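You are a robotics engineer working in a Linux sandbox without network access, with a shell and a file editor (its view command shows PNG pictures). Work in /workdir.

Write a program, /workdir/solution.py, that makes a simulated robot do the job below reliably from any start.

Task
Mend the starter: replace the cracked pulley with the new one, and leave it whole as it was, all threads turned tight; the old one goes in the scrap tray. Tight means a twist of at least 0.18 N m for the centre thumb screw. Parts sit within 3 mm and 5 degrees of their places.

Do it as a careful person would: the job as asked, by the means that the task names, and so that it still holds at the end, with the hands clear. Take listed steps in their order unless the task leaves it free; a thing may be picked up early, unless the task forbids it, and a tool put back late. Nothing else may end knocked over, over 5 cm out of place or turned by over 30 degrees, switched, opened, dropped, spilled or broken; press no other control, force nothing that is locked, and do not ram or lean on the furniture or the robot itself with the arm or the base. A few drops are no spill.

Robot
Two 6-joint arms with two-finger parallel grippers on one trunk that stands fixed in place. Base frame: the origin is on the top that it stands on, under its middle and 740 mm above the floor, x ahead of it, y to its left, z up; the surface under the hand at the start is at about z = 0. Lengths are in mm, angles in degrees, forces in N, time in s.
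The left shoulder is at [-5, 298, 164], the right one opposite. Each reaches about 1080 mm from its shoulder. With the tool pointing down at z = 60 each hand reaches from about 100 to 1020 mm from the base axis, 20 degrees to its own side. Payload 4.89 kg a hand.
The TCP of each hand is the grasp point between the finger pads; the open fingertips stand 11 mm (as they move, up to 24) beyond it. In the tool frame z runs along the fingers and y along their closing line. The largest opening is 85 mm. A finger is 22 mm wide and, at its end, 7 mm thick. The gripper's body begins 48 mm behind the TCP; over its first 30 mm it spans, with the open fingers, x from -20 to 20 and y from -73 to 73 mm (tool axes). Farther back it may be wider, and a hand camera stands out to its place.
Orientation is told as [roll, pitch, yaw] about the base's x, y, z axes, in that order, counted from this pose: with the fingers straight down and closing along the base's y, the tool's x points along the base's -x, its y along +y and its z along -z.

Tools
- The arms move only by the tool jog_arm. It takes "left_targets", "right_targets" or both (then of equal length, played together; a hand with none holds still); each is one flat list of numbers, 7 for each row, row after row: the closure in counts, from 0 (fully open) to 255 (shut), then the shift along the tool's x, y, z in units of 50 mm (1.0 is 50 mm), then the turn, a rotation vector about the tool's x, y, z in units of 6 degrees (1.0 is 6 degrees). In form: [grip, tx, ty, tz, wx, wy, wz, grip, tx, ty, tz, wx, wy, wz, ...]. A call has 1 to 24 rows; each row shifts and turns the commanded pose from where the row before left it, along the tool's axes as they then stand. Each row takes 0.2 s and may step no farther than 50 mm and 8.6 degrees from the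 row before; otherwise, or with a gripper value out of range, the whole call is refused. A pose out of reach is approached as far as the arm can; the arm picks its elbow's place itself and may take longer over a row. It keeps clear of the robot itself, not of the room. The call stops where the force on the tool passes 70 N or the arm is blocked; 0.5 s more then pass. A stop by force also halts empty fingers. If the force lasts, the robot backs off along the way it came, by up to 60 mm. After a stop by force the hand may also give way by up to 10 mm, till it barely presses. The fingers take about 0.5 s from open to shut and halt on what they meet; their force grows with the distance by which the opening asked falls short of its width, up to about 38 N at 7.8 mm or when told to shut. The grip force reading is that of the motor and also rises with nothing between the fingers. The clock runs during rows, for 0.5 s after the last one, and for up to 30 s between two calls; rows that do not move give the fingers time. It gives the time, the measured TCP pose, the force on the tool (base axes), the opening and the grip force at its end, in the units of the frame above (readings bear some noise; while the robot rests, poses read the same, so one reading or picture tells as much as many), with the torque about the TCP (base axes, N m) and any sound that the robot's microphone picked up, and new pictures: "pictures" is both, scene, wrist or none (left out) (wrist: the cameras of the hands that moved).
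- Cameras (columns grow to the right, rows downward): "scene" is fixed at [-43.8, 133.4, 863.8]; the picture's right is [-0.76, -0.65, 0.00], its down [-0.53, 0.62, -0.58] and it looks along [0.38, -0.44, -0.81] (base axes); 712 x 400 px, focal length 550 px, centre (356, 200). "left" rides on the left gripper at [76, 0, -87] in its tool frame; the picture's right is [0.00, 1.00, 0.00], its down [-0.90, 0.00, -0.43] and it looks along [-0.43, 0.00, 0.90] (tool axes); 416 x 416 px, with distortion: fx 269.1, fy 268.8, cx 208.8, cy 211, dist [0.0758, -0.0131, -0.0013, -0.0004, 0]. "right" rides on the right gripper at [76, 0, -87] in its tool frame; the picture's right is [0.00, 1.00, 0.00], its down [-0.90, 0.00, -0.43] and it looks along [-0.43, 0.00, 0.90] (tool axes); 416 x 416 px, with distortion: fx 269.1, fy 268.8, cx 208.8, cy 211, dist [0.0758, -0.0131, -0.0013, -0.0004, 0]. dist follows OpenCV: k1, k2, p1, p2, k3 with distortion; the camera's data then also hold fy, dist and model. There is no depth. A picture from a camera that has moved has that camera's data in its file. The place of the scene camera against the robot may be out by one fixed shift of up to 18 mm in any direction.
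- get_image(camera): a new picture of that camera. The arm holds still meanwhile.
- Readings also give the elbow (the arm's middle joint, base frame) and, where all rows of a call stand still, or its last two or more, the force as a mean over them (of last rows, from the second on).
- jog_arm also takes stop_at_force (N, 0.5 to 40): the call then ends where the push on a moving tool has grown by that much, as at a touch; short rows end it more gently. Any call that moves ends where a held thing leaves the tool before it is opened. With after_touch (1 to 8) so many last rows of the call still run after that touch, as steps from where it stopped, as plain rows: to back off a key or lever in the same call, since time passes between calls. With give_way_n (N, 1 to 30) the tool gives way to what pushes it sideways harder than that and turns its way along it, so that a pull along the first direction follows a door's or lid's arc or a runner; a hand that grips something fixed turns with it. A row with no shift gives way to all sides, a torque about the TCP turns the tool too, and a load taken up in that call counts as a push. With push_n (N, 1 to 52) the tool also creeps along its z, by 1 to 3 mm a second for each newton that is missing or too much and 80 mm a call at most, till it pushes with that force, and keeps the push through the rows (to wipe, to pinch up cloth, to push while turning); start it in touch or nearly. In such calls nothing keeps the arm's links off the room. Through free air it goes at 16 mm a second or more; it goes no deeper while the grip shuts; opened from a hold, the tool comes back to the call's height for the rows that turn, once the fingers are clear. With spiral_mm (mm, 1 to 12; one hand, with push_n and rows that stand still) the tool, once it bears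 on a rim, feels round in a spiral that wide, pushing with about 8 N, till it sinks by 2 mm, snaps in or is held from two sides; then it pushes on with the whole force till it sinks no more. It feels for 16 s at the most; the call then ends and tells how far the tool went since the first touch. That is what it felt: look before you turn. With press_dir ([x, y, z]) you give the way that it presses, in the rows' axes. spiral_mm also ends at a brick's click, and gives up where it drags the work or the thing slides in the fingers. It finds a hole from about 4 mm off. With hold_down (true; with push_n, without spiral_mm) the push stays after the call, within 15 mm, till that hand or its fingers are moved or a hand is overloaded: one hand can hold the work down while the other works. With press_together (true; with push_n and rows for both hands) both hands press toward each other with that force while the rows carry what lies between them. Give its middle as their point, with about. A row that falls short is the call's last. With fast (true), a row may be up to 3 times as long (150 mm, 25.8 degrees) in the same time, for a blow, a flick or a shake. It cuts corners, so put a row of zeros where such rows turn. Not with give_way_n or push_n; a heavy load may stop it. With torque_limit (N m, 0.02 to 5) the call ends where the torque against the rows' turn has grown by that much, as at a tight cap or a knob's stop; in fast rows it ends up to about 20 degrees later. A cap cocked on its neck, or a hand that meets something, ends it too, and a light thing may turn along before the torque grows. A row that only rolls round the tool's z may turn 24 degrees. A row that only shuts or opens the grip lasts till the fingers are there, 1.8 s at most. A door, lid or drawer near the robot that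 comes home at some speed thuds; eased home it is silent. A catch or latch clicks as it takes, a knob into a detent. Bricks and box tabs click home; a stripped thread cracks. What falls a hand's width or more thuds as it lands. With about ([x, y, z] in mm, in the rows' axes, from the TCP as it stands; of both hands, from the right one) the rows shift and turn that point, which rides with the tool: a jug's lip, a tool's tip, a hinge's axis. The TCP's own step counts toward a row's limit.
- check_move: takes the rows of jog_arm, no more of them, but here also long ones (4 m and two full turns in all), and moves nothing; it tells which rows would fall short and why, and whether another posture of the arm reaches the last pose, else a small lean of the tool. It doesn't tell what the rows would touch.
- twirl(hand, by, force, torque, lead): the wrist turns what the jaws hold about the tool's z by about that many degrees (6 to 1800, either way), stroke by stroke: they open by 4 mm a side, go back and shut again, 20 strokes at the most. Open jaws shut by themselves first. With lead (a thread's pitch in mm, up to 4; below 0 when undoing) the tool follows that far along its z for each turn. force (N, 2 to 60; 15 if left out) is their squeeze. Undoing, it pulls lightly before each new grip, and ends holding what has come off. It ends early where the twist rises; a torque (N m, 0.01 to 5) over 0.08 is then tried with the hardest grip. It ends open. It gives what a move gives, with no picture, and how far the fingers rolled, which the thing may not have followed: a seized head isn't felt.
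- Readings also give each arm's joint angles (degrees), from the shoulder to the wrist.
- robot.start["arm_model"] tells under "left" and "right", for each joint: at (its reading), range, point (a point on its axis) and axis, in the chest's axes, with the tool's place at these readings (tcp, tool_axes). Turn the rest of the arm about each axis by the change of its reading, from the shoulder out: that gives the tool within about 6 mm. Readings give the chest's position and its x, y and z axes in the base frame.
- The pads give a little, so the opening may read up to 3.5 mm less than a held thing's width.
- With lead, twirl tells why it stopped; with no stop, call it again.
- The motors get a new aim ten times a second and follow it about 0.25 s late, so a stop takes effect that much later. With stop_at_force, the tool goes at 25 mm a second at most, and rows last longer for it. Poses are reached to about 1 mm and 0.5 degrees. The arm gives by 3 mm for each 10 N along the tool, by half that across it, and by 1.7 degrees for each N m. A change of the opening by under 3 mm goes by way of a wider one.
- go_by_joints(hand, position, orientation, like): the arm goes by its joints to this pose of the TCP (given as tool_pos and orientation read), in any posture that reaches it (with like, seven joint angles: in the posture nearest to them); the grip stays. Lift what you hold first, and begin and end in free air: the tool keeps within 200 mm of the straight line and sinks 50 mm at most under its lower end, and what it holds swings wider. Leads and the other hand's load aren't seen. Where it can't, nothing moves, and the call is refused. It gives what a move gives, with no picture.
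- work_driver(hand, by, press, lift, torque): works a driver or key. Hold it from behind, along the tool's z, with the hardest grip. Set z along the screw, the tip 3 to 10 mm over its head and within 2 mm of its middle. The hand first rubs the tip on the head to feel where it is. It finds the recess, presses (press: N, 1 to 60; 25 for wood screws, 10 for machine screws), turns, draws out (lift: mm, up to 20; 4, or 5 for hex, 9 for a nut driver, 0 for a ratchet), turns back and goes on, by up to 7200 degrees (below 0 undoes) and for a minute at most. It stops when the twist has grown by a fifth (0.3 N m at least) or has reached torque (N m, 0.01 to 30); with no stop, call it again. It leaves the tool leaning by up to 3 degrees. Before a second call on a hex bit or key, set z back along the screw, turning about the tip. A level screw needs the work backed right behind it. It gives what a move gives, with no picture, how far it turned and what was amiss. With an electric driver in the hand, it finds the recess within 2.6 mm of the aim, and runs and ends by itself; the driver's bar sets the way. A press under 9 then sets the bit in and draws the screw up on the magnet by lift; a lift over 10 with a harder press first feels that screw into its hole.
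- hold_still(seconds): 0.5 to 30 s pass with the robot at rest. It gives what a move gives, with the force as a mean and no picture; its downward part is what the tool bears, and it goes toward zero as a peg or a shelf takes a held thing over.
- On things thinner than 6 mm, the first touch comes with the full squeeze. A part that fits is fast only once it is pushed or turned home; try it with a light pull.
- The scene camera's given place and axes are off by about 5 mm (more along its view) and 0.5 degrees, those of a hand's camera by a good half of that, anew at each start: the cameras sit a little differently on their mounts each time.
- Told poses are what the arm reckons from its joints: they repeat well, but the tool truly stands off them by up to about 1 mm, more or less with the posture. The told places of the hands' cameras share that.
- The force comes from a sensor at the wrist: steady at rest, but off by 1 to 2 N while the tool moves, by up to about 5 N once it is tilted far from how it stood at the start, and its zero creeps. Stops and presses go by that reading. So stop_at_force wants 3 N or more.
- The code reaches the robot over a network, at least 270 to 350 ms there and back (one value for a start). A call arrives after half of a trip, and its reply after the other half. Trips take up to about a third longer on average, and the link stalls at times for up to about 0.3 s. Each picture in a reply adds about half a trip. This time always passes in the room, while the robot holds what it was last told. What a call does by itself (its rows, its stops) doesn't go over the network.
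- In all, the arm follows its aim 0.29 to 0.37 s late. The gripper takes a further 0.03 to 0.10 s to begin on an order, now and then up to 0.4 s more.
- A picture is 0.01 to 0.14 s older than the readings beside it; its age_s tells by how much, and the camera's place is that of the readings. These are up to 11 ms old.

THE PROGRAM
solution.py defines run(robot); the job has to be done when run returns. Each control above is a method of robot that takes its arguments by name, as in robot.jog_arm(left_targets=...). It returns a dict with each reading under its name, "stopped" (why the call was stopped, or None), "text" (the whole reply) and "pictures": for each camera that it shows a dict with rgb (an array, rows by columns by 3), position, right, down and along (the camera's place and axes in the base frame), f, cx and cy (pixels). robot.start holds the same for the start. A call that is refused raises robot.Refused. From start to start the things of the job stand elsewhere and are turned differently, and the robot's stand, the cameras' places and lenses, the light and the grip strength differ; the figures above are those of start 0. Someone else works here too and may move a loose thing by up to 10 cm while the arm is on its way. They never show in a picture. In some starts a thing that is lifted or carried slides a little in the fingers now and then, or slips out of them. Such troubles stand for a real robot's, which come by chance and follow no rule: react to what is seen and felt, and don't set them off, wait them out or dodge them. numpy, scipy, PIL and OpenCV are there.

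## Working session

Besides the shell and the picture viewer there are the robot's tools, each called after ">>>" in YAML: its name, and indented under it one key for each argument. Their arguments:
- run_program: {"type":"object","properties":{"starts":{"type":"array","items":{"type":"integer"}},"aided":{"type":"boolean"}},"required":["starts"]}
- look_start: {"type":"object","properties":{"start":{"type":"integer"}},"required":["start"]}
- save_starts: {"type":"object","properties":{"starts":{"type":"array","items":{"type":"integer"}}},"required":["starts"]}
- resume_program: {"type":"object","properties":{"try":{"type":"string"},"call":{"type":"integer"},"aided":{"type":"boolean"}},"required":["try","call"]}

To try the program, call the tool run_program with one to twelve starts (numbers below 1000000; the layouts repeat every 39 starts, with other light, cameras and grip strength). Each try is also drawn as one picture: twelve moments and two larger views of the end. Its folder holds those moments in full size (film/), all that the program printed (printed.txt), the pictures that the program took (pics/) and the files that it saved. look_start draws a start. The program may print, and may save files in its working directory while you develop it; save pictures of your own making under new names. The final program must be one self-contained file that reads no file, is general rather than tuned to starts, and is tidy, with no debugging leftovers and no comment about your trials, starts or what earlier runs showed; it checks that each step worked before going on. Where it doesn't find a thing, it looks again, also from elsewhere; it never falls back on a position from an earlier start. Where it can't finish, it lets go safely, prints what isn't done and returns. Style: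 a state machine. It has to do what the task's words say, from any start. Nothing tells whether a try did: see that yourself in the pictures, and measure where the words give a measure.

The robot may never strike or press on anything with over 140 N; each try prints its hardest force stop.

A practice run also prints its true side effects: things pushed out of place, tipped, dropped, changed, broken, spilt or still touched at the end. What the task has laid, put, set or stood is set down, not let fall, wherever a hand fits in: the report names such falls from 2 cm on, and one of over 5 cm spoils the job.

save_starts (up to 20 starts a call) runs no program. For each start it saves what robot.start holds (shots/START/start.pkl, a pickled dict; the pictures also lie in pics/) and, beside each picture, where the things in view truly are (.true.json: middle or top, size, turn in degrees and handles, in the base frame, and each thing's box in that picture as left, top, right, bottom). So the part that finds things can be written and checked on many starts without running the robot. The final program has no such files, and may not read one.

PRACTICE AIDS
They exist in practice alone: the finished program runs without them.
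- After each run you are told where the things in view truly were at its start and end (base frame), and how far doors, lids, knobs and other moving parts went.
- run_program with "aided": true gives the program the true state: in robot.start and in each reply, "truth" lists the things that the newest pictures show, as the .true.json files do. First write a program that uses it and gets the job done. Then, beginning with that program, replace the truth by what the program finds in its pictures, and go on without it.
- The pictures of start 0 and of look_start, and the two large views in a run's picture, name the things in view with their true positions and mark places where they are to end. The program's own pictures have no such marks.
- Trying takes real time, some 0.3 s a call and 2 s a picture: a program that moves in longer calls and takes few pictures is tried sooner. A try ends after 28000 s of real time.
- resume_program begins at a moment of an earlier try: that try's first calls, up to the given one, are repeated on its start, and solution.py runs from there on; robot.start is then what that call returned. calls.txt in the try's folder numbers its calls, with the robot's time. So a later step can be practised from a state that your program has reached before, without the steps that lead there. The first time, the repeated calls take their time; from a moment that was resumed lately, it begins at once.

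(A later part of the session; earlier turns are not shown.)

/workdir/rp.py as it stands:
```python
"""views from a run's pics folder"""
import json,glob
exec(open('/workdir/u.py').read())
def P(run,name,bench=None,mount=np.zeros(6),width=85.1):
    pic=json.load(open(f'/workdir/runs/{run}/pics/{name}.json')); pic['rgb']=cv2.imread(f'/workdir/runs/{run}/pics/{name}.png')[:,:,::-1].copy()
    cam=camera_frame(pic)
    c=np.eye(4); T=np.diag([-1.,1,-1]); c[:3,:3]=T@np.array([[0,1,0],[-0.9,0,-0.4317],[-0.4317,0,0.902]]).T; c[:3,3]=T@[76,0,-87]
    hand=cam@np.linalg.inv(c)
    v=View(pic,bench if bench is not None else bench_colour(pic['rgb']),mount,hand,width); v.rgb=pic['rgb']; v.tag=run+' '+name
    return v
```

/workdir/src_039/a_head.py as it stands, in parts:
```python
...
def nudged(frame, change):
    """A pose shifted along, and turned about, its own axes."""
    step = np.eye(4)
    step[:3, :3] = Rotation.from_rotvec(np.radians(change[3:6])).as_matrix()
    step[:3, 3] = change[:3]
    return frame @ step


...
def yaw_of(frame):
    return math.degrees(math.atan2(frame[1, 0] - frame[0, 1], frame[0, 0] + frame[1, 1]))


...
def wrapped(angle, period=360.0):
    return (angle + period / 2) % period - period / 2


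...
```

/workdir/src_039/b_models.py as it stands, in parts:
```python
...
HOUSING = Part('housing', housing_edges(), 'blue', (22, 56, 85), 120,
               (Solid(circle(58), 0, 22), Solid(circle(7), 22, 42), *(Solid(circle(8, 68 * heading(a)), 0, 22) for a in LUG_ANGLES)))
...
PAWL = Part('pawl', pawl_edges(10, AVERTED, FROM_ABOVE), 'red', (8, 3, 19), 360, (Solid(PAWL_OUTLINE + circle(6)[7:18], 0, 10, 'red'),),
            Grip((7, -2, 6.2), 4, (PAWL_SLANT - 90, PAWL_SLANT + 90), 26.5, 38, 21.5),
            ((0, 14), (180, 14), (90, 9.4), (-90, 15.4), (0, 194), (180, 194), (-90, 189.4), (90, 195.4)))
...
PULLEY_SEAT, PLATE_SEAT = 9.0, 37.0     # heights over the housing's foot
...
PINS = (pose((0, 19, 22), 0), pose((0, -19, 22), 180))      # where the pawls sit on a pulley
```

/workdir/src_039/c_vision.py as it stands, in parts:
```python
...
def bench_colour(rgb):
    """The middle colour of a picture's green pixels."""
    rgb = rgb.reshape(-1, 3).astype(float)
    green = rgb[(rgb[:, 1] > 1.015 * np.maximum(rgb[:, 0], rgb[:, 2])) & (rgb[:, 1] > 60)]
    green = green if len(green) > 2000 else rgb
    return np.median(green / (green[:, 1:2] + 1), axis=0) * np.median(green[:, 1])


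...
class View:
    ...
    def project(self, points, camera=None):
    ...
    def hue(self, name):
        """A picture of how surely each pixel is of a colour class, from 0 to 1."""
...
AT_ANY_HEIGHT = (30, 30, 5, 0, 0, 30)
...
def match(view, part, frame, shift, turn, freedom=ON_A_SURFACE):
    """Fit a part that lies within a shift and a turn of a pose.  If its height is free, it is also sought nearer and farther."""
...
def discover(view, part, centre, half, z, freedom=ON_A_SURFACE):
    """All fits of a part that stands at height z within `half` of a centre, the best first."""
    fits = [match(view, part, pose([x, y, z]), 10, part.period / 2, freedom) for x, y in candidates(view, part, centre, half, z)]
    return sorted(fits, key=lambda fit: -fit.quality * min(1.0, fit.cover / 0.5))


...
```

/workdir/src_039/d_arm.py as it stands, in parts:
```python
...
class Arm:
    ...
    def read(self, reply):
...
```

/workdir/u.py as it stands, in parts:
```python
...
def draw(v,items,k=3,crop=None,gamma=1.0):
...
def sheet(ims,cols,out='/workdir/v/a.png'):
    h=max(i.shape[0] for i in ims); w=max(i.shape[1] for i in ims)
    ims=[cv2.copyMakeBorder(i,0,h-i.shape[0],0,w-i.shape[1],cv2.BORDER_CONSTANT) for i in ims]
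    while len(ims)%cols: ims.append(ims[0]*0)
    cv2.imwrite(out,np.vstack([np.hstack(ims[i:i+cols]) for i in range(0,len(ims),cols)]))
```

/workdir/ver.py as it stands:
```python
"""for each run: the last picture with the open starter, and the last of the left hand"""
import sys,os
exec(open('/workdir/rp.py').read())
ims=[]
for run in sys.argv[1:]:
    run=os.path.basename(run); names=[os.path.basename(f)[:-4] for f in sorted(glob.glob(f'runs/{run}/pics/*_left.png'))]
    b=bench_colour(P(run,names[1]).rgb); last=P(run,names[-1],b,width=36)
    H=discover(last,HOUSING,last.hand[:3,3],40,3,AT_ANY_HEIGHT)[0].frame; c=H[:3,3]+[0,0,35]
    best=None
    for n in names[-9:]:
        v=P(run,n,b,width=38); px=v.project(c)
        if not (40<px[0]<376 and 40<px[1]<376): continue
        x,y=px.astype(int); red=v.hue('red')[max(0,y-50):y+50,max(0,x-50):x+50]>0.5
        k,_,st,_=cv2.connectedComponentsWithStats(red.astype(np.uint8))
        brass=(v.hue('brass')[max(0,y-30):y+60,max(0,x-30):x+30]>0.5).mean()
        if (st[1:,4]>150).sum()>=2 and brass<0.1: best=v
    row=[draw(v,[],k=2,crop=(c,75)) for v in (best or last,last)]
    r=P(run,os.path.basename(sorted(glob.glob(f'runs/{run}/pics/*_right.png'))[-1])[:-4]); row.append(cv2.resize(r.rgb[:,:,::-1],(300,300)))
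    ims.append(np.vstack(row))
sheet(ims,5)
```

>>> run_program:
  starts: [5003,5012,5019,5026,5037]
  aided: false

```text
start 5003: the program ran to its end; ended at 560 s after 277 calls; force stops 0; side effects: none; picture: runs/041_start5003/film.png
truly, at the start (base frame, mm): recoil starter housing middle [305.0, -320.0, 24.0], turned -90.0 degrees; new pulley middle [267.0, -160.0, 16.0], turned 95.0 degrees; friction plate middle [315.0, -320.0, 47.0], turned -90.0 degrees; centre thumb screw middle [315.0, -320.0, 50.0], turned -90.0 degrees; cracked pulley middle [315.0, -320.0, 28.0], turned -90.0 degrees; scrap top [310.0, -540.0, 4.0], turned -90.0 degrees; screw stand middle [395.0, -130.0, 10.0], turned -90.0 degrees; case thumb nut middle [429.0, 75.0, 8.0], turned -90.0 degrees; scrap tray middle [310.0, -540.0, 14.0], turned -90.0 degrees; case thumb nut middle [367.0, 75.0, 8.0], turned -90.0 degrees; leaflet middle [590.0, -343.0, 133.0], turned -95.0 degrees; gear case cover middle [412.0, 227.0, 22.0], turned -90.0 degrees; grease stopper middle [305.0, 185.0, 17.0], turned -90.0 degrees; pin block middle [305.0, 240.0, 7.0], turned -90.0 degrees
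truly, at the end (base frame, mm): recoil starter housing middle [305.0, -319.0, 24.0], turned -90.0 degrees; new pulley middle [315.0, -319.0, 28.0], turned 91.0 degrees; starter pawl middle [333.0, -325.0, 39.0], turned -90.0 degrees; friction plate middle [315.0, -318.0, 47.0], turned -89.0 degrees; centre thumb screw middle [315.0, -319.0, 50.0], turned 178.0 degrees; cracked pulley middle [309.0, -540.0, 20.0], turned -90.0 degrees; scrap top [310.0, -540.0, 4.0], turned -90.0 degrees; scrap tray middle [310.0, -540.0, 14.0], turned -90.0 degrees; gear case cover middle [412.0, 227.0, 22.0], turned -90.0 degrees; leaflet middle [590.0, -343.0, 133.0], turned -95.0 degrees; leaflet middle [627.0, 500.0, 133.0], turned -90.0 degrees; case thumb nut middle [429.0, 75.0, 8.0], turned -90.0 degrees; case thumb nut middle [367.0, 75.0, 8.0], turned -90.0 degrees
The starter is mended, and the old pulley is in the scrap tray.

start 5012: the program ran to its end; ended at 545 s after 282 calls; force stops 0; side effects: none; picture: runs/041_start5012/film.png
truly, at the start (base frame, mm): recoil starter housing middle [305.0, -220.0, 24.0], turned -90.0 degrees; new pulley middle [276.0, 59.0, 16.0], turned 142.0 degrees; starter pawl middle [297.0, -213.0, 39.0], turned 90.0 degrees; friction plate middle [315.0, -220.0, 47.0], turned -90.0 degrees; centre thumb screw middle [315.0, -220.0, 50.0], turned -90.0 degrees; cracked pulley middle [315.0, -220.0, 28.0], turned -90.0 degrees; scrap top [310.0, -440.0, 4.0], turned -90.0 degrees; screw stand middle [395.0, -30.0, 10.0], turned -90.0 degrees; scrap tray middle [310.0, -440.0, 14.0], turned -90.0 degrees; leaflet middle [606.0, -335.0, 133.0], turned -83.0 degrees; case thumb nut middle [367.0, 175.0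, 8.0], turned -90.0 degrees; case thumb nut middle [429.0, 175.0, 8.0], turned -90.0 degrees; case thumb nut middle [305.0, 175.0, 8.0], turned -90.0 degrees
truly, at the end (base frame, mm): recoil starter housing middle [305.0, -221.0, 24.0], turned -91.0 degrees; new pulley middle [315.0, -222.0, 28.0], turned 89.0 degrees; starter pawl middle [298.0, -214.0, 39.0], turned 89.0 degrees; friction plate middle [315.0, -222.0, 47.0], turned -91.0 degrees; centre thumb screw middle [315.0, -221.0, 50.0], turned 158.0 degrees; cracked pulley middle [311.0, -442.0, 20.0], turned -90.0 degrees; scrap top [310.0, -440.0, 4.0], turned -90.0 degrees; scrap tray middle [310.0, -440.0, 14.0], turned -90.0 degrees; leaflet middle [606.0, -335.0, 133.0], turned -83.0 degrees; gear case cover middle [412.0, 327.0, 22.0], turned -90.0 degrees; case thumb nut middle [429.0, 175.0, 8.0], turned -90.0 degrees; case thumb nut middle [367.0, 175.0, 8.0], turned -90.0 degrees; case thumb nut middle [305.0, 175.0, 8.0], turned -90.0 degrees; screw stand middle [395.0, -30.0, 10.0], turned -90.0 degrees
The starter is mended, and the old pulley is in the scrap tray.

start 5019: the program ran to its end; ended at 562 s after 284 calls; force stops 0; side effects: none; picture: runs/041_start5019/film.png
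truly, at the start (base frame, mm): recoil starter housing middle [309.0, -349.0, 24.0], turned -102.0 degrees; new pulley middle [248.0, -163.0, 16.0], turned -87.0 degrees; starter pawl middle [303.0, -340.0, 39.0], turned 78.0 degrees; friction plate middle [319.0, -350.0, 47.0], turned -102.0 degrees; centre thumb screw middle [319.0, -350.0, 50.0], turned -102.0 degrees; cracked pulley middle [319.0, -350.0, 28.0], turned -102.0 degrees; scrap top [310.0, -590.0, 4.0], turned -90.0 degrees; leaflet middle [549.0, -391.0, 133.0], turned -95.0 degrees; screw stand middle [395.0, -180.0, 10.0], turned -90.0 degrees; case thumb nut middle [429.0, 25.0, 8.0], turned -90.0 degrees; scrap tray middle [310.0, -590.0, 14.0], turned -90.0 degrees; case thumb nut middle [367.0, 25.0, 8.0], turned -90.0 degrees; case thumb nut middle [305.0, 25.0, 8.0], turned -90.0 degrees; gear case cover middle [412.0, 177.0, 22.0], turned -90.0 degrees; grease stopper middle [305.0, 135.0, 17.0], turned -90.0 degrees; pin block middle [305.0, 190.0, 7.0], turned -90.0 degrees
truly, at the end (base frame, mm): recoil starter housing middle [309.0, -350.0, 24.0], turned -102.0 degrees; new pulley middle [319.0, -352.0, 28.0], turned -101.0 degrees; starter pawl middle [303.0, -342.0, 39.0], turned 78.0 degrees; friction plate middle [319.0, -352.0, 47.0], turned -102.0 degrees; centre thumb screw middle [319.0, -352.0, 50.0], turned 169.0 degrees; cracked pulley middle [311.0, -592.0, 20.0], turned -105.0 degrees; scrap top [310.0, -590.0, 4.0], turned -90.0 degrees; scrap tray middle [310.0, -590.0, 14.0], turned -90.0 degrees; leaflet middle [549.0, -391.0, 133.0], turned -95.0 degrees
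The starter is mended, and the old pulley is in the scrap tray.

start 5026: the program ran to its end; ended at 766 s after 469 calls; force stops 0; side effects: none; picture: runs/041_start5026/film.png
truly, at the start (base frame, mm): recoil starter housing middle [205.0, -420.0, 24.0], turned -90.0 degrees; new pulley middle [64.0, -181.0, 16.0], turned 145.0 degrees; starter pawl middle [197.0, -413.0, 39.0], turned 90.0 degrees; friction plate middle [215.0, -420.0, 47.0], turned -90.0 degrees; centre thumb screw middle [215.0, -420.0, 50.0], turned -90.0 degrees; cracked pulley middle [215.0, -420.0, 28.0], turned -90.0 degrees; scrap top [210.0, -640.0, 4.0], turned -90.0 degrees; case thumb nut middle [329.0, -25.0, 8.0], turned -90.0 degrees; gear case cover middle [312.0, 127.0, 22.0], turned -90.0 degrees; case thumb nut middle [267.0, -25.0, 8.0], turned -90.0 degrees; case thumb nut middle [205.0, -25.0, 8.0], turned -90.0 degrees; grease stopper middle [205.0, 85.0, 17.0], turned -90.0 degrees; screw stand middle [295.0, -230.0, 10.0], turned -90.0 degrees; pin block middle [205.0, 140.0, 7.0], turned -90.0 degrees; leaflet middle [462.0, -374.0, 133.0], turned -84.0 degrees; scrap tray middle [210.0, -640.0, 14.0], turned -90.0 degrees
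truly, at the end (base frame, mm): recoil starter housing middle [204.0, -422.0, 24.0], turned -90.0 degrees; new pulley middle [214.0, -422.0, 28.0], turned -89.0 degrees; starter pawl middle [196.0, -415.0, 39.0], turned 91.0 degrees; starter pawl middle [231.0, -428.0, 39.0], turned -89.0 degrees; friction plate middle [215.0, -422.0, 47.0], turned -125.0 degrees; centre thumb screw middle [214.0, -421.0, 50.0], turned 159.0 degrees; cracked pulley middle [210.0, -641.0, 20.0], turned -90.0 degrees; scrap top [210.0, -640.0, 4.0], turned -90.0 degrees; scrap tray middle [210.0, -640.0, 14.0], turned -90.0 degrees; leaflet middle [527.0, 400.0, 133.0], turned -90.0 degrees; leaflet middle [462.0, -374.0, 133.0], turned -84.0 degrees; gear case cover middle [312.0, 127.0, 22.0], turned -90.0 degrees; pin block middle [205.0, 140.0, 7.0], turned -90.0 degrees
scrap_pulley: the cracked pulley slipped out of the fingers
The starter is mended, and the old pulley is in the scrap tray.

start 5037: the program ran to its end; ended at 544 s after 285 calls; force stops 0; side effects: none; picture: runs/041_start5037/film.png
truly, at the start (base frame, mm): recoil starter housing middle [310.0, -369.0, 24.0], turned -82.0 degrees; new pulley middle [273.0, -159.0, 16.0], turned 39.0 degrees; starter pawl middle [301.0, -363.0, 39.0], turned 98.0 degrees; friction plate middle [319.0, -368.0, 47.0], turned -82.0 degrees; centre thumb screw middle [319.0, -368.0, 50.0], turned -82.0 degrees; cracked pulley middle [319.0, -368.0, 28.0], turned -82.0 degrees; scrap top [310.0, -590.0, 4.0], turned -90.0 degrees; scrap tray middle [310.0, -590.0, 14.0], turned -90.0 degrees; case thumb nut middle [429.0, 25.0, 8.0], turned -90.0 degrees; leaflet middle [613.0, -438.0, 133.0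], turned -95.0 degrees; screw stand middle [395.0, -180.0, 10.0], turned -90.0 degrees; gear case cover middle [412.0, 177.0, 22.0], turned -90.0 degrees
truly, at the end (base frame, mm): recoil starter housing middle [310.0, -368.0, 24.0], turned -83.0 degrees; new pulley middle [320.0, -367.0, 28.0], turned 97.0 degrees; starter pawl middle [302.0, -363.0, 39.0], turned 98.0 degrees; friction plate middle [319.0, -367.0, 47.0], turned -67.0 degrees; centre thumb screw middle [319.0, -367.0, 50.0], turned -161.0 degrees; cracked pulley middle [310.0, -590.0, 20.0], turned -90.0 degrees; scrap top [310.0, -590.0, 4.0], turned -90.0 degrees; scrap tray middle [310.0, -590.0, 14.0], turned -90.0 degrees; leaflet middle [613.0, -438.0, 133.0], turned -95.0 degrees; case thumb nut middle [429.0, 25.0, 8.0], turned -90.0 degrees
The starter is mended, and the old pulley is in the scrap tray.
```

```bash
cd /workdir && python3 ver.py runs/041_* ; ls v | head; grep -n -i "plate" solution.py | head -60
```

```text
a.png
b.png
m.png
m1.png
m2.png
m3.png
211:def plate_edges():
240:PLATE = Part('friction plate', plate_edges(), 'brass', (12, 19, 36), 0, (Solid(circle(25), 5.3, 14, 'brass'), Solid(circle(7), 0, 5.3)),
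250:PULLEY_SEAT, PLATE_SEAT = 9.0, 37.0     # heights over the housing's foot
1534:        self.plate = Thing(PLATE, pose((0, 0, PLATE_SEAT)), self.housing)
1539:        self.plate_seat = Seat(self.housing, pose((0, 0, PLATE_SEAT)), 0, 5)
1617:        return {self.fit_plate: self.fit_pawls, self.start_screw: self.fit_plate}.get(state, state)
1627:        self.things += [self.old, self.plate, self.screw, *self.pawls]
1739:        return self.remove_plate
1741:    def remove_plate(self):
1742:        """The plate waits beyond the screw stand, out of the pulleys' way."""
1743:        if self.plate.base is not None:
1745:            self.transfer(self.left, self.plate, self.bench_seat(self.plate, beyond, [self.left]))
1775:        return self.fit_plate
1777:    def fit_plate(self):
1778:        self.transfer(self.left, self.plate, self.plate_seat)
```

View /workdir/v/a.png

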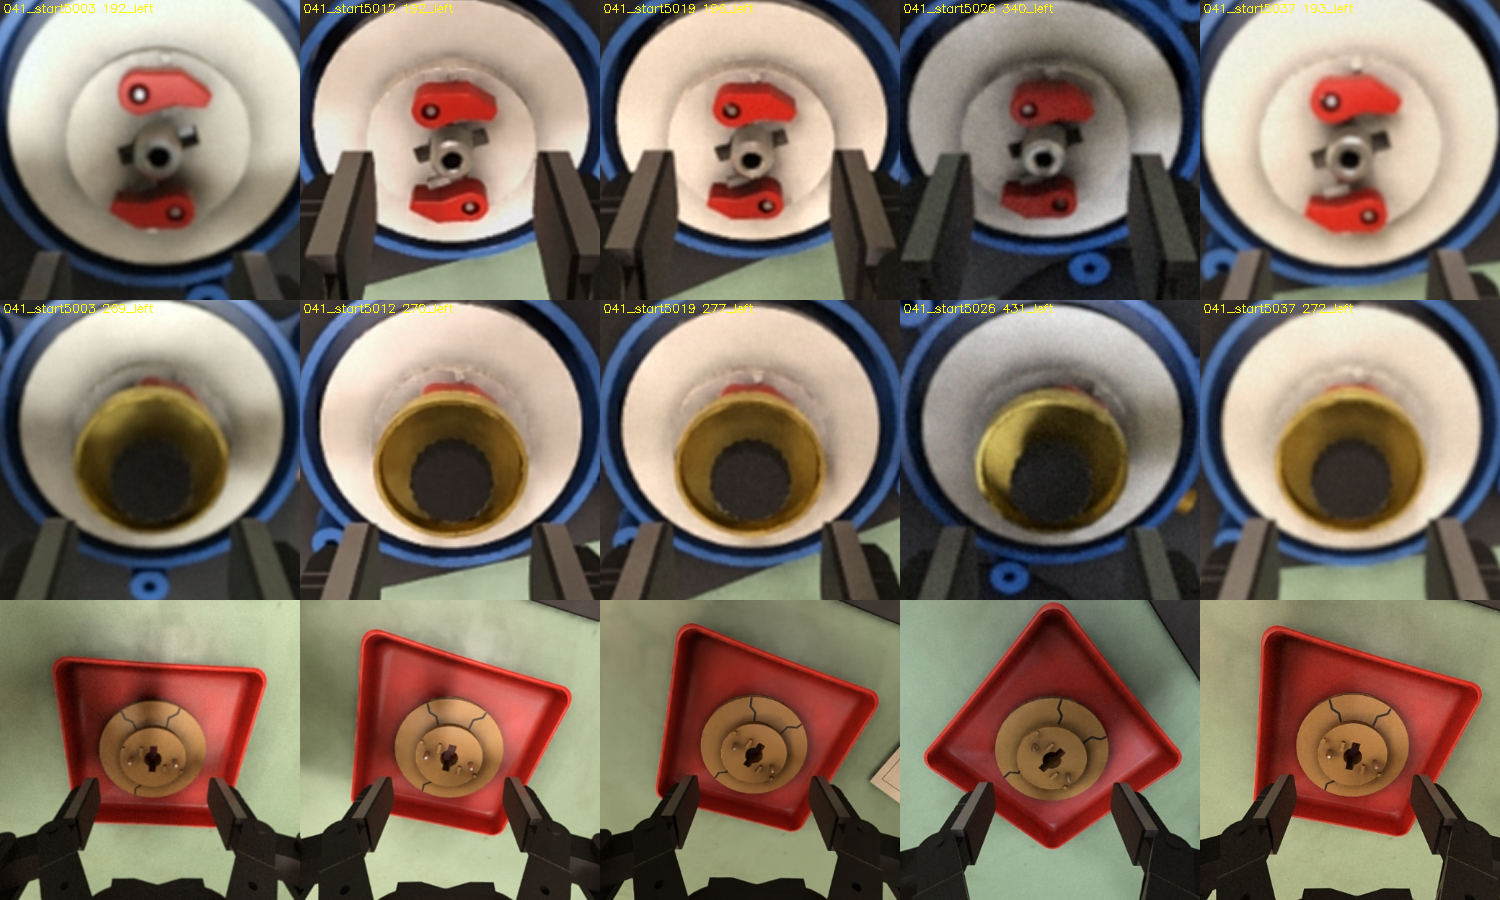

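View /workdir/runs/041_start5026/film.png

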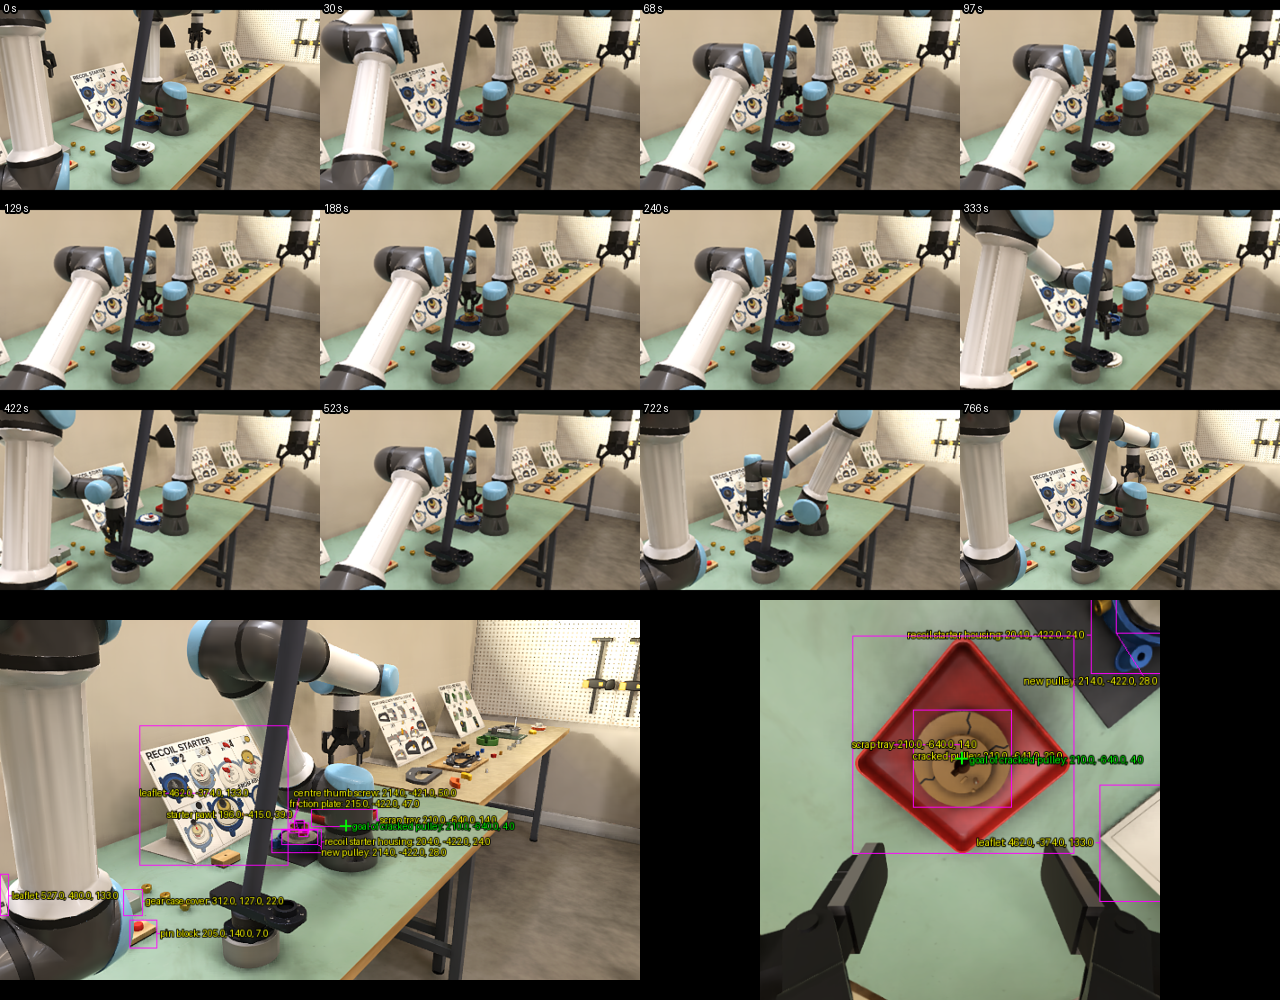

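```bash
cd /workdir && ls runs/041_start5003 && tail -32 runs/041_start5003/calls.txt | cut -c1-260 && cat ver.py && sed -n 1695,1821p solution.py
```

```text
calls.txt
film
film.png
pics
printed.txt
solution.py
246 516.2 s jog_arm
247 516.6 s get_image
248 517.2 s check_move
249 520.4 s jog_arm
250 520.7 s get_image
251 521.3 s check_move
252 524.5 s jog_arm
253 524.8 s get_image
254 525.4 s check_move
255 528.6 s jog_arm
256 528.9 s get_image
257 529.5 s check_move
258 532.7 s jog_arm
259 533.0 s get_image
260 533.6 s check_move
261 534.0 s check_move
262 534.3 s check_move
263 536.5 s jog_arm
264 537.0 s get_image
265 538.5 s jog_arm
266 540.9 s jog_arm
267 543.0 s jog_arm
268 544.8 s jog_arm
269 545.1 s check_move
270 545.5 s check_move
271 550.0 s jog_arm
272 550.3 s get_image
273 553.9 s jog_arm
274 555.8 s jog_arm
275 557.6 s jog_arm
276 558.0 s get_image
277 560.1 s jog_arm
"""for each run: the last picture with the open starter, and the last of the left hand"""
import sys,os
exec(open('/workdir/rp.py').read())
ims=[]
for run in sys.argv[1:]:
    run=os.path.basename(run); names=[os.path.basename(f)[:-4] for f in sorted(glob.glob(f'runs/{run}/pics/*_left.png'))]
    b=bench_colour(P(run,names[1]).rgb); last=P(run,names[-1],b,width=36)
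    H=discover(last,HOUSING,last.hand[:3,3],40,3,AT_ANY_HEIGHT)[0].frame; c=H[:3,3]+[0,0,35]
    best=None
    for n in names[-9:]:
        v=P(run,n,b,width=38); px=v.project(c)
        if not (40<px[0]<376 and 40<px[1]<376): continue
        x,y=px.astype(int); red=v.hue('red')[max(0,y-50):y+50,max(0,x-50):x+50]>0.5
        k,_,st,_=cv2.connectedComponentsWithStats(red.astype(np.uint8))
        brass=(v.hue('brass')[max(0,y-30):y+60,max(0,x-30):x+30]>0.5).mean()
        if (st[1:,4]>150).sum()>=2 and brass<0.1: best=v
    row=[draw(v,[],k=2,crop=(c,75)) for v in (best or last,last)]
    r=P(run,os.path.basename(sorted(glob.glob(f'runs/{run}/pics/*_right.png'))[-1])[:-4]); row.append(cv2.resize(r.rgb[:,:,::-1],(300,300)))
    ims.append(np.vstack(row))
sheet(ims,5)
        self.leave_screw(st)
        raise Trouble('the screw does not get tight')

    def pull_screw_tight(self, st, first, last):
        """Turn the screw on by small steps with the hardest grip.  Returns the greatest twist that it took."""
        arm = self.left
        self.grip_screw(st, first, 0)
        zero, twists = arm.twist, [0.0]
        while arm.aim[5] > last + 5 and max(twists) < self.TIGHT_AIM and sum(twist > 0.15 for twist in twists) < 6:
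            self.turn_screw(-5, self.HARD_PUSH, after=4)
            twists.append(arm.twist - np.clip(zero, -0.01, 0.04))
            if len(twists) > 6 and max(twists) < 0.07:
                break
        return max(twists)

    # ---- taking the starter apart

    def undo_screw(self):
        arm = self.left
        st, first, last = self.straddle_screw()
        enough = max(FULL_TRAVEL + 300, self.wound + 100)
        for _ in range(3):
            while self.wound < enough:
                self.grip_screw(st, first, 0 if self.wound == 0 else SCREW.grip.squeeze)
                if self.wound == 0:
                    self.turn_screw(40, self.HARD_PUSH, row_angle=8)
                self.turn_screw(min(last - arm.aim[5], enough - self.wound + 10))
            arm.ease()
            arm.rest()
            self.take_hold(arm, self.screw, SCREW.grip)
            self.screw.offset[:2, 3] = 0
            arm.move(raised(arm.aim, 3), step=1.5, later=True)
            arm.rest()
            if -arm.force[2] < 1.6:
                arm.move(raised(arm.aim, 12), step=4)
                return self.stow_screw
            arm.move(raised(arm.aim, -3), step=1.5)
            arm.load, self.screw.base, self.screw.offset = None, self.housing, pose((0, 0, THREAD_START))
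            enough += 360
        self.leave_screw(st)
        raise Trouble('the screw does not come out of its thread')

    def stow_screw(self):
        self.transfer(self.left, self.screw, self.stand_seat)
        return self.remove_plate

    def remove_plate(self):
        """The plate waits beyond the screw stand, out of the pulleys' way."""
        if self.plate.base is not None:
            beyond = self.stand.position + 90 * heading(direction_of(self.stand.position - self.new.position))
            self.transfer(self.left, self.plate, self.bench_seat(self.plate, beyond, [self.left]))
        return self.read_pulley

    def read_pulley(self):
        """The lugs look alike every third of a turn; the pawls on the old pulley tell which way the shaft's wings lie."""
        for view in self.look_down_on(self.left, self.housing.position, 120, 55):
            if self.recognise(self.left, view, self.housing):
                scores = {}
                for turn in (0, 120, 240):
                    pulley = nudged(self.housing.frame, [0, 0, PULLEY_SEAT, 0, 0, turn])
                    scores[turn] = min(match(view, PAWL, pulley @ pin, 2, 10).quality for pin in PINS)
                turn = max(scores, key=scores.get)
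                if scores[turn] > 0.6:
                    self.housing.put(nudged(self.housing.frame, [0, 0, 0, 0, 0, turn]))
                    return self.remove_pulley
        raise Trouble('the pawls on the old pulley are not to be seen')

    def remove_pulley(self):
        self.transfer(self.left, self.old, self.bench_seat(self.old, self.housing.position, [self.left, self.right]))
        return self.fit_pulley

    # ---- putting it together

    def fit_pulley(self):
        self.transfer(self.left, self.new, self.pulley_seat)
        return self.fit_pawls

    def fit_pawls(self):
        for pawl, seat in zip(self.pawls, self.pawl_seats):
            self.transfer(self.left, pawl, seat)
        return self.fit_plate

    def fit_plate(self):
        self.transfer(self.left, self.plate, self.plate_seat)
        return self.start_screw

    def start_screw(self):
        self.transfer(self.left, self.screw, self.thread_seat)
        self.wound = 0.0
        return self.tighten_screw

    def tighten_screw(self):
        st, last, first = self.straddle_screw()
        twist = 0.0
        while twist < 0.07:
            self.run_screw_in(st, first, last)
            twist = self.pull_screw_tight(st, first, last)
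        self.leave_screw(st)
        if twist < self.TIGHT:
            raise Trouble(f'the screw took a twist of only {twist:.2f} N m')
        self.tightened = True
        self.recognise(self.left, self.left.look(), self.screw)
        return self.park_left_arm

    # ---- clearing up

    def park_left_arm(self):
        self.park(self.left)
        return self.find_tray

    def find_tray(self):
        self.scan(self.right, {self.tray: 0})
        return self.calibrate_right

    def calibrate_right(self):
        self.calibrate(self.right, self.old)
        return self.scrap_pulley

    def scrap_pulley(self):
        self.transfer(self.right, self.old, self.tray_seat)
        self.right.move(raised(self.right.aim, 100))
        print('The starter is mended, and the old pulley is in the scrap tray.')
        return None


def run(robot):
    Repair(robot).run()
```

```bash
cd /workdir && cat rp.py | head -60; grep -n "def \|^class " solution.py | sed -n 1,200p
```

```text
"""views from a run's pics folder"""
import json,glob
exec(open('/workdir/u.py').read())
def P(run,name,bench=None,mount=np.zeros(6),width=85.1):
    pic=json.load(open(f'/workdir/runs/{run}/pics/{name}.json')); pic['rgb']=cv2.imread(f'/workdir/runs/{run}/pics/{name}.png')[:,:,::-1].copy()
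    cam=camera_frame(pic)
    c=np.eye(4); T=np.diag([-1.,1,-1]); c[:3,:3]=T@np.array([[0,1,0],[-0.9,0,-0.4317],[-0.4317,0,0.902]]).T; c[:3,3]=T@[76,0,-87]
    hand=cam@np.linalg.inv(c)
    v=View(pic,bench if bench is not None else bench_colour(pic['rgb']),mount,hand,width); v.rgb=pic['rgb']; v.tag=run+' '+name
    return v
21:class Trouble(Exception):
25:class OutOfReach(Trouble):
31:def pose(position=(0, 0, 0), yaw=0.0):
39:def nudged(frame, change):
47:def change_between(frame, other):
53:def carried_by(frame, points):
57:def yaw_of(frame):
61:def tilt_of(frame):
65:def wrapped(angle, period=360.0):
69:def heading(angle):
73:def direction_of(vector):
77:def gap(a, b):
82:def middle_of(points):
86:def taut_line(x, y):
108:def edge_rows(points, normals, colour, shows):
113:def arc(radius, z, colour, shows=FROM_ABOVE, centre=(0, 0), span=(0, 360), hole=False):
120:def sides(corners, z, colour, shows=FROM_ABOVE, spacing=1.5):
132:def box(x, y):
136:class Solid:
139:    def __init__(self, outline, bottom, top, hue=None):
144:    def distance(self, points):
149:def circle(radius, centre=(0, 0)):
154:class Grip:
164:class Part:
175:    def __post_init__(self):
186:def housing_edges():
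197:def pulley_edges(colour):
206:def pawl_edges(z, outline_shows, hole_shows):
211:def plate_edges():
216:def screw_edges():
221:def stand_edges():
225:def pulley(name, colour, hue):
259:def fingertip_depth(width):
264:def bench_colour(rgb):
272:def camera_frame(picture):
279:class View:
285:    def __init__(self, picture, bench, mount, hand, width, held=None):
294:    def project(self, points, camera=None):
306:    def sample(self, pixels, image=None):
311:    def sees(self, points, past_load=True):
329:    def silhouette(self, placed):
337:    def hue(self, name):
355:    def patches(self, name, others):
369:    def plan(self, name, grid, z):
375:    def shows_colour(self, part, frame):
382:    def showing(self, part, frame):
392:    def edges_near(self, rows, frame, reach):
412:class Fit:
419:    def convincing(self):
429:def refine(views, part, frame, freedom=ON_A_SURFACE, axes=None, mount_freedom=(0,) * 6, reaches=(4, 3, 2, 2), seeds=None):
444:    def misses(values):
472:def search(view, part, frame, shift, turn, step, turn_step):
493:def level_grid(centre, half, step):
498:def candidates(view, part, centre, half, z):
506:    def ring_mean(radius, least):
516:def match(view, part, frame, shift, turn, freedom=ON_A_SURFACE):
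531:def discover(view, part, centre, half, z, freedom=ON_A_SURFACE):
537:def rediscover(view, part, frame, freedom):
546:def best_supported(fits):
552:def outline_contrast(view, hue, corners, offset):
563:def support(others, points, margin):
569:def blobs(views, part, grid, allowed, others):
588:def tumbled(views, part, near, others):
623:def hinge_of(part, frame):
628:def at_rest(views, part, frame, near, others):
640:def lying(views, part, near, others):
662:def stance(position, yaw):
666:def frame_of(st):
670:def stance_of(frame, near_yaw):
676:def raised(st, height):
680:def turned(st, angle):
684:class Arm:
687:    def __init__(self, robot, side):
698:    def read(self, reply):
707:    def bearing(self, point):
710:    def swing_at(self, st):
715:    def wrist_at(self, st):
719:    def may_stand(self, st, other):
730:    def ways(self, frame):
735:    def row(self, shift=(0, 0, 0), turn=(0, 0, 0)):
738:    def rows(self, path, step, turn_step):
747:    def reaches(self, path):
763:    def play(self, rows, end, later=False, **options):
783:    def lose_load(self, start):
790:    def move(self, *path, step=48.0, later=False, **options):
799:    def follow(self, path):
806:    def roll(self, angle, row_angle=23.0, before=0, after=0, **options):
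815:    def rest(self):
819:    def ease(self):
823:    def open_to(self, opening, later=False):
827:    def look(self):
841:class Thing:
844:    def __init__(self, part, offset=None, base=None):
849:    def frame(self):
853:    def position(self):
857:    def middle(self):
861:    def corners(self):
865:    def in_doubt(self):
869:    def in_hand(self):
872:    def put(self, frame, base=None):
875:    def distance(self, points):
882:class Seat:
892:    def frame(self):
895:    def turns(self):
898:    def holds(self, thing):
905:def distances(mask):
910:class Room:
914:    def __init__(self):
919:    def cell(self, points):
923:    def within(self, centre, radius):
926:    def under(self, thing, margin=0.0):
929:    def add(self, view, things):
949:    def heights(self, things=()):
957:    def lowest(self, heights, arm, stances):
979:def grip_frame(thing, turn, lean):
992:class Handling:
995:    def __init__(self, robot):
1000:    def other(self, arm):
1003:    def standing(self):
1008:    def detours(self, arm, start, goal):
1022:    def route(self, arm, goal, then=()):
1050:    def travel(self, arm, goal):
1055:    def park(self, arm):
1059:    def can_work_at(self, arm, st):
1065:    def awkwardness(self, arm, st, heights):
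1074:    def recognise(self, arm, view, thing):
1092:    def accept(thing, fit, z):
1099:    def look_from(self, arm, position, yaw):
1107:    def look_down_on(self, arm, point, height, back):
1115:    def look_about(self, arm):
1121:    def seek(self, arm, wanted, least):
1139:    def scan(self, arm, wanted):
1148:    def find(self, arm, thing):
1164:    def calibrate(self, arm, thing):
1186:    def check_load(arm, view):
1201:    def placings(self, arm, seat, in_hand, from_yaw, heights):
1210:    def choose_grip(self, arm, thing, seat, grips):
1236:    def hover_over(self, arm, thing, seat=None, grips=None):
1252:    def descend(arm, st):
1260:    def take_hold(arm, thing, grip):
1266:    def pick(self, arm, thing, st, grip):
1284:    def lower(arm, st, seat):
1304:    def let_go(arm, frame, base=None):
1311:    def place(self, arm, seat):
1339:    def room_for(self, thing):
1347:    def bench_seats(self, thing, near, arms, extra_room=0.0):
1362:    def bench_seat(self, thing, near, arms):
1367:    def resting_place(self, arm, thing):
1372:    def transfer(self, arm, thing, seat):
1391:def hand_points(grip):
1401:def fallen_grips(thing):
1428:class Salvage(Handling):
1431:    def crowding(self, hand, grip, floor, things):
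1438:    def clears_tall_things(self, arm, st):
1445:    def leads(self, arm, thing, others):
1459:    def locate(self, arm, thing):
1470:    def lies_ready(self, thing, views):
1481:    def pick_fallen(self, arm, thing, tried):
1500:    def set_down_leaning(self, arm, wanted):
1523:class Repair(Salvage):
1530:    def __init__(self, robot):
1547:    def run(self):
1562:    def give_up(self):
1581:    def resting_place(self, arm, thing):
1586:    def fallen_thing(self):
1589:    def working_arm(self):
1592:    def find_fallen(self):
1604:    def right_fallen(self):
1612:    def resume(self):
1621:    def park_right_arm(self):
1625:    def survey(self):
1630:    def calibrate_left(self):
1636:    def straddle_screw(self):
1653:    def leave_screw(self, st):
1660:    def grip_screw(self, st, yaw, squeeze):
1673:    def turn_screw(self, angle, push=PUSH, **options):
1685:    def run_screw_in(self, st, first, last):
1698:    def pull_screw_tight(self, st, first, last):
1712:    def undo_screw(self):
1737:    def stow_screw(self):
1741:    def remove_plate(self):
1748:    def read_pulley(self):
1762:    def remove_pulley(self):
1768:    def fit_pulley(self):
1772:    def fit_pawls(self):
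1777:    def fit_plate(self):
1781:    def start_screw(self):
1786:    def tighten_screw(self):
1801:    def park_left_arm(self):
1805:    def find_tray(self):
1809:    def calibrate_right(self):
1813:    def scrap_pulley(self):
1820:def run(robot):
```

```bash
cd /workdir && sed -n 1523,1635p solution.py; sed -n 232,258p solution.py; sed -n 880,903p solution.py; sed -n 429,443p solution.py; sed -n 516,536p solution.py
```

```text
class Repair(Salvage):
    """The job as a state machine.  Each state returns the next one, and may be entered again after trouble."""
    TRIES = 6                       # for each state
    REGRIPS = 10                    # for each fall
    PUSH, HARD_PUSH = 7.0, 13.0     # on the screw while turning it, so that the loose housing stays put
    TIGHT, TIGHT_AIM = 0.2, 0.235

    def __init__(self, robot):
        super().__init__(robot)
        self.housing, self.new, self.stand, self.tray = Thing(HOUSING), Thing(NEW_PULLEY), Thing(STAND), Thing(TRAY)
        self.old = Thing(OLD_PULLEY, pose((0, 0, PULLEY_SEAT)), self.housing)
        self.plate = Thing(PLATE, pose((0, 0, PLATE_SEAT)), self.housing)
        self.screw = Thing(SCREW, pose((0, 0, SCREW_HOME)), self.housing)
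        self.pawls = [Thing(PAWL, pin, self.old) for pin in PINS]
        self.pulley_seat = Seat(self.housing, pose((0, 0, PULLEY_SEAT)), 180, 33)
        self.pawl_seats = [Seat(self.new, pin, 360, 10) for pin in PINS]
        self.plate_seat = Seat(self.housing, pose((0, 0, PLATE_SEAT)), 0, 5)
        self.thread_seat = Seat(self.housing, pose((0, 0, THREAD_START)), 0, 6)
        self.stand_seat = Seat(self.stand, pose((0, 0, 8)), 0, 12, play=4, bears=False)
        self.tray_seat = Seat(self.tray, pose((0, 0, 4)), 0, play=20)
        self.wound = 0.0        # how far the screw has been turned in the present direction
        self.tightened = False
        self.interrupted, self.regrips = None, []       # after a fall: the state to go back to, the stances of the grips tried

    def run(self):
        state, troubles = self.park_right_arm, Counter()
        while state is not None:
            try:
                state = state()
            except Trouble as trouble:
                print(f'{state.__name__}: {trouble}')
                troubles[state] += 1
                if self.fallen_thing() and self.interrupted is None:
                    self.interrupted, self.regrips = state, []
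                if troubles[state] == self.TRIES:
                    state = self.give_up
                elif self.interrupted:
                    state = self.find_fallen

    def give_up(self):
        """Set down what is held, lift the hands clear and tell what is left to do."""
        for arm in (self.left, self.right):
            with suppress(Trouble):
                if arm.load is not None:
                    self.place(arm, self.resting_place(arm, arm.load))
            with suppress(Trouble):
                if arm.load is not None:
                    arm.move(raised(arm.aim, -arm.load.position[2] - 3), step=4, stop_at_force=5)
                    self.let_go(arm, arm.load.frame)
                arm.ease()
                arm.open_to(max(arm.opening, min(FULL_OPENING, arm.width + 10)), later=True)
                arm.move(raised(arm.aim, max(0.0, 150 - arm.aim[2])))
        done = {'fitting the new pulley': self.new.base is self.housing,
                'fitting the pawls': all(pawl.base is self.new for pawl in self.pawls),
                'closing the starter and tightening its screw': self.tightened,
                'putting the old pulley in the scrap tray': self.old.base is self.tray}
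        print('Not done: ' + '; '.join(step for step in done if not done[step]))

    def resting_place(self, arm, thing):
        return self.stand_seat if thing is self.screw else super().resting_place(arm, thing)

    # ---- after a fall

    def fallen_thing(self):
        return next((thing for thing in self.things if thing.fallen), None)

    def working_arm(self):
        return self.right if self.tightened else self.left

    def find_fallen(self):
        arm, thing = self.working_arm(), self.fallen_thing()
        if arm.load is not None:
            self.set_down_leaning(arm, arm.aim[4])
        views = self.locate(arm, thing)
        if thing is self.screw and tilt_of(thing.frame) < 20 and np.linalg.norm(thing.position - self.thread_seat.frame[:3, 3]) < 6:
            thing.put(self.thread_seat.frame, self.housing)
        elif not self.lies_ready(thing, views):
            return self.right_fallen
        thing.fallen = False
        return self.find_fallen if self.fallen_thing() else self.resume

    def right_fallen(self):
        arm, thing = self.working_arm(), self.fallen_thing()
        if len(self.regrips) == self.REGRIPS:
            print(f'the {thing.part.name} does not come to stand upright')
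            return self.give_up
        self.set_down_leaning(arm, self.pick_fallen(arm, thing, self.regrips))
        return self.find_fallen

    def resume(self):
        """Go on with the job, looking again at what the falling thing may have knocked off its place."""
        state, self.interrupted = self.interrupted, None
        if self.screw.base is self.housing:
            return self.undo_screw if state == self.stow_screw else state
        return {self.fit_plate: self.fit_pawls, self.start_screw: self.fit_plate}.get(state, state)

    # ---- getting ready

    def park_right_arm(self):
        self.park(self.right)
        return self.survey

    def survey(self):
        self.scan(self.left, {self.housing: MAT_TOP, self.new: 0, self.stand: 0})
        self.things += [self.old, self.plate, self.screw, *self.pawls]
        return self.calibrate_left

    def calibrate_left(self):
        self.calibrate(self.left, self.housing)
        return self.undo_screw

    # ---- turning the screw

HOUSING = Part('housing', housing_edges(), 'blue', (22, 56, 85), 120,
               (Solid(circle(58), 0, 22), Solid(circle(7), 22, 42), *(Solid(circle(8, 68 * heading(a)), 0, 22) for a in LUG_ANGLES)))
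NEW_PULLEY = pulley('new pulley', WHITE, 'white')
OLD_PULLEY = pulley('cracked pulley', BROWN, 'brown')
PAWL = Part('pawl', pawl_edges(10, AVERTED, FROM_ABOVE), 'red', (8, 3, 19), 360, (Solid(PAWL_OUTLINE + circle(6)[7:18], 0, 10, 'red'),),
            Grip((7, -2, 6.2), 4, (PAWL_SLANT - 90, PAWL_SLANT + 90), 26.5, 38, 21.5),
            ((0, 14), (180, 14), (90, 9.4), (-90, 15.4), (0, 194), (180, 194), (-90, 189.4), (90, 195.4)))
LOOSE_PAWL = replace(PAWL, edges=np.vstack([PAWL.edges, pawl_edges(0, FACING, FROM_BELOW)]))
PLATE = Part('friction plate', plate_edges(), 'brass', (12, 19, 36), 0, (Solid(circle(25), 5.3, 14, 'brass'), Solid(circle(7), 0, 5.3)),
             Grip((0, 0, 9.7), 4.5, ANY_WAY, 50, 64, 43))
SCREW = Part('thumb screw', screw_edges(), 'black', (27, 7, 24), 0,
             (Solid(circle(12.8), 21, 31, 'black'), Solid(circle(6), 12, 21, 'steel'), Solid(circle(3), 0, 12, 'steel')),
             Grip((0, 0, 27), 10.8, ANY_WAY, 26, 36, 19), ((0, 0), (65, 0), (90, 0), (180, 0)))
STAND = Part('screw stand', stand_edges(), 'brown', (20, 15, 50), 180, (Solid(box(30, 22), 0, 20),))
TRAY = Part('scrap tray', np.vstack([sides(box(75, 75), 28, RED, AVERTED, 8), sides(box(75, 75), 0, RED, FACING, 8)]), 'red', (16, 62, 120), 90,
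            tuple(Solid(np.add(box(x, y), (s * (75 - x), s * (75 - y))), 0, 28) for x, y in ((75, 1.5), (1.5, 75)) for s in (1, -1)))

MAT_TOP = 3.0
PULLEY_SEAT, PLATE_SEAT = 9.0, 37.0     # heights over the housing's foot
SCREW_HOME, THREAD_START = 32.0, 38.0
THREAD_PITCH = 1.0
FULL_TRAVEL = 360 * (THREAD_START - SCREW_HOME) / THREAD_PITCH
PINS = (pose((0, 19, 22), 0), pose((0, -19, 22), 180))      # where the pawls sit on a pulley


# ---------------------------------------------------------------- seeing


@dataclass
class Seat:
    """Where a thing is to go."""
    base: Thing         # None for the bare bench
    offset: np.ndarray
    period: float       # the turn after which it fits again; 0 if any way round will do
    entry: float = 0.0  # how far above its seat it may first touch
    play: float = 2.5   # how far from it it may end
    bears: bool = True  # whether the thing is known by the base's pose from then on

    @property
    def frame(self):
        return self.offset if self.base is None else self.base.frame @ self.offset

    def turns(self):
        return np.arange(0, 360, self.period or 15)

    def holds(self, thing):
        if thing.in_hand or thing.in_doubt:
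            return False
        change = change_between(self.frame, thing.frame)
        return np.linalg.norm(change[:3]) < self.play and (not self.period or abs(wrapped(change[5], self.period)) < 3.5)

def refine(views, part, frame, freedom=ON_A_SURFACE, axes=None, mount_freedom=(0,) * 6, reaches=(4, 3, 2, 2), seeds=None):
    """Least-squares fit of a part's edges to pictures.

    `freedom` is how far each of the six coordinates may be off, in the frame `axes`; `mount_freedom` is the same for
    the camera.
    """
    spread = np.array([*freedom, *mount_freedom], float)
    if axes is None:
        axes = frame
        spread[5] *= part.period > 0
    rest = np.linalg.inv(axes) @ frame
    free = np.flatnonzero(spread)
    state = np.zeros(12)
    cameras = [view.camera for view in views]

def match(view, part, frame, shift, turn, freedom=ON_A_SURFACE):
    """Fit a part that lies within a shift and a turn of a pose.  If its height is free, it is also sought nearer and farther."""
    sight = (view.camera[:3, 3] - frame[:3, 3]) / (view.camera[2, 3] - frame[2, 3])
    fits = []
    for nearer in (0, 6, -6, 12, -12) if freedom == AT_ANY_HEIGHT else (0,):
        guess, fine_turn = pose(nearer * sight) @ frame, turn
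        if shift > 3:
            guess = search(view, part, guess, shift, turn, 2.0, min(12.0, 180 / part.radius))
            fine_turn = turn if part.period == 180 else min(turn, 12)
        fits.append(refine([view], part, search(view, part, guess, 2.4, fine_turn, 0.8, min(6.0, 120 / part.radius)), freedom))
        if fits[-1].quality > 0.85:
            break
    return max(fits, key=lambda fit: fit.quality)


def discover(view, part, centre, half, z, freedom=ON_A_SURFACE):
    """All fits of a part that stands at height z within `half` of a centre, the best first."""
    fits = [match(view, part, pose([x, y, z]), 10, part.period / 2, freedom) for x, y in candidates(view, part, centre, half, z)]
    return sorted(fits, key=lambda fit: -fit.quality * min(1.0, fit.cover / 0.5))
```

```bash
cd /workdir && cat > ver2.py <<'EOF'
"""angles and offsets of both pawls against the new pulley, in the last picture of the open starter"""
import sys,os
exec(open('/workdir/rp.py').read())
ims=[]
for run in sys.argv[1:]:
    run=os.path.basename(run); names=[os.path.basename(f)[:-4] for f in sorted(glob.glob(f'runs/{run}/pics/*_left.png'))]
    b=bench_colour(P(run,names[1]).rgb); last=P(run,names[-1],b,width=36)
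    H=discover(last,HOUSING,last.hand[:3,3],40,3,AT_ANY_HEIGHT)[0].frame; c=H[:3,3]+[0,0,35]
    opened=[]
    for n in names[-12:]:
        v=P(run,n,b,width=38); px=v.project(c)
        if not (40<px[0]<376 and 40<px[1]<376): continue
        x,y=px.astype(int); red=v.hue('red')[max(0,y-50):y+50,max(0,x-50):x+50]>0.5
        k,_,st,_=cv2.connectedComponentsWithStats(red.astype(np.uint8))
        brass=(v.hue('brass')[max(0,y-30):y+60,max(0,x-30):x+30]>0.5).mean()
        if (st[1:,4]>150).sum()>=2 and brass<0.1: opened.append(v)
    v=opened[-1]
    h=match(v,HOUSING,H,6,6,AT_ANY_HEIGHT).frame
    best=None
    for turn in (0,120,240):
        pul=nudged(h,[0,0,PULLEY_SEAT,0,0,turn])
        fits=[match(v,PAWL,pul@pin,2,10) for pin in PINS]
        q=min(f.quality for f in fits)
        if best is None or q>best[0]: best=(q,pul,fits)
    q,pul,fits=best
    print(v.tag,'q %.2f'%q,[ '(%.1f mm, %+.1f deg)'%(np.linalg.norm((f.frame-pul@pin)[:2,3]),wrapped(yaw_of(f.frame)-yaw_of(pul@pin))) for f,pin in zip(fits,PINS)])
    ims.append(cv2.resize(draw(v,[],k=4,crop=(c,45)),(360,360)))
sheet(ims,5)
EOF
python3 ver2.py runs/040_* runs/041_*
```

```text
040_start34 238_left q 0.88 ['(1.0 mm, -0.5 deg)', '(0.7 mm, -1.4 deg)']
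040_start35 218_left q 0.91 ['(0.6 mm, +0.4 deg)', '(1.1 mm, +0.1 deg)']
040_start36 189_left q 1.00 ['(0.2 mm, -0.0 deg)', '(1.1 mm, -0.7 deg)']
040_start37 188_left q 1.00 ['(0.7 mm, -0.5 deg)', '(1.0 mm, -0.0 deg)']
040_start38 299_left q 1.00 ['(0.7 mm, +0.4 deg)', '(0.9 mm, +0.6 deg)']
041_start5003 192_left q 1.00 ['(0.6 mm, -0.7 deg)', '(0.2 mm, -2.2 deg)']
041_start5012 192_left q 1.00 ['(0.6 mm, -1.0 deg)', '(0.8 mm, -1.1 deg)']
041_start5019 196_left q 1.00 ['(0.6 mm, -0.3 deg)', '(1.0 mm, -0.2 deg)']
041_start5026 340_left q 0.83 ['(0.9 mm, +0.1 deg)', '(0.6 mm, +0.2 deg)']
041_start5037 193_left q 0.95 ['(0.7 mm, -2.1 deg)', '(0.9 mm, +0.9 deg)']
```

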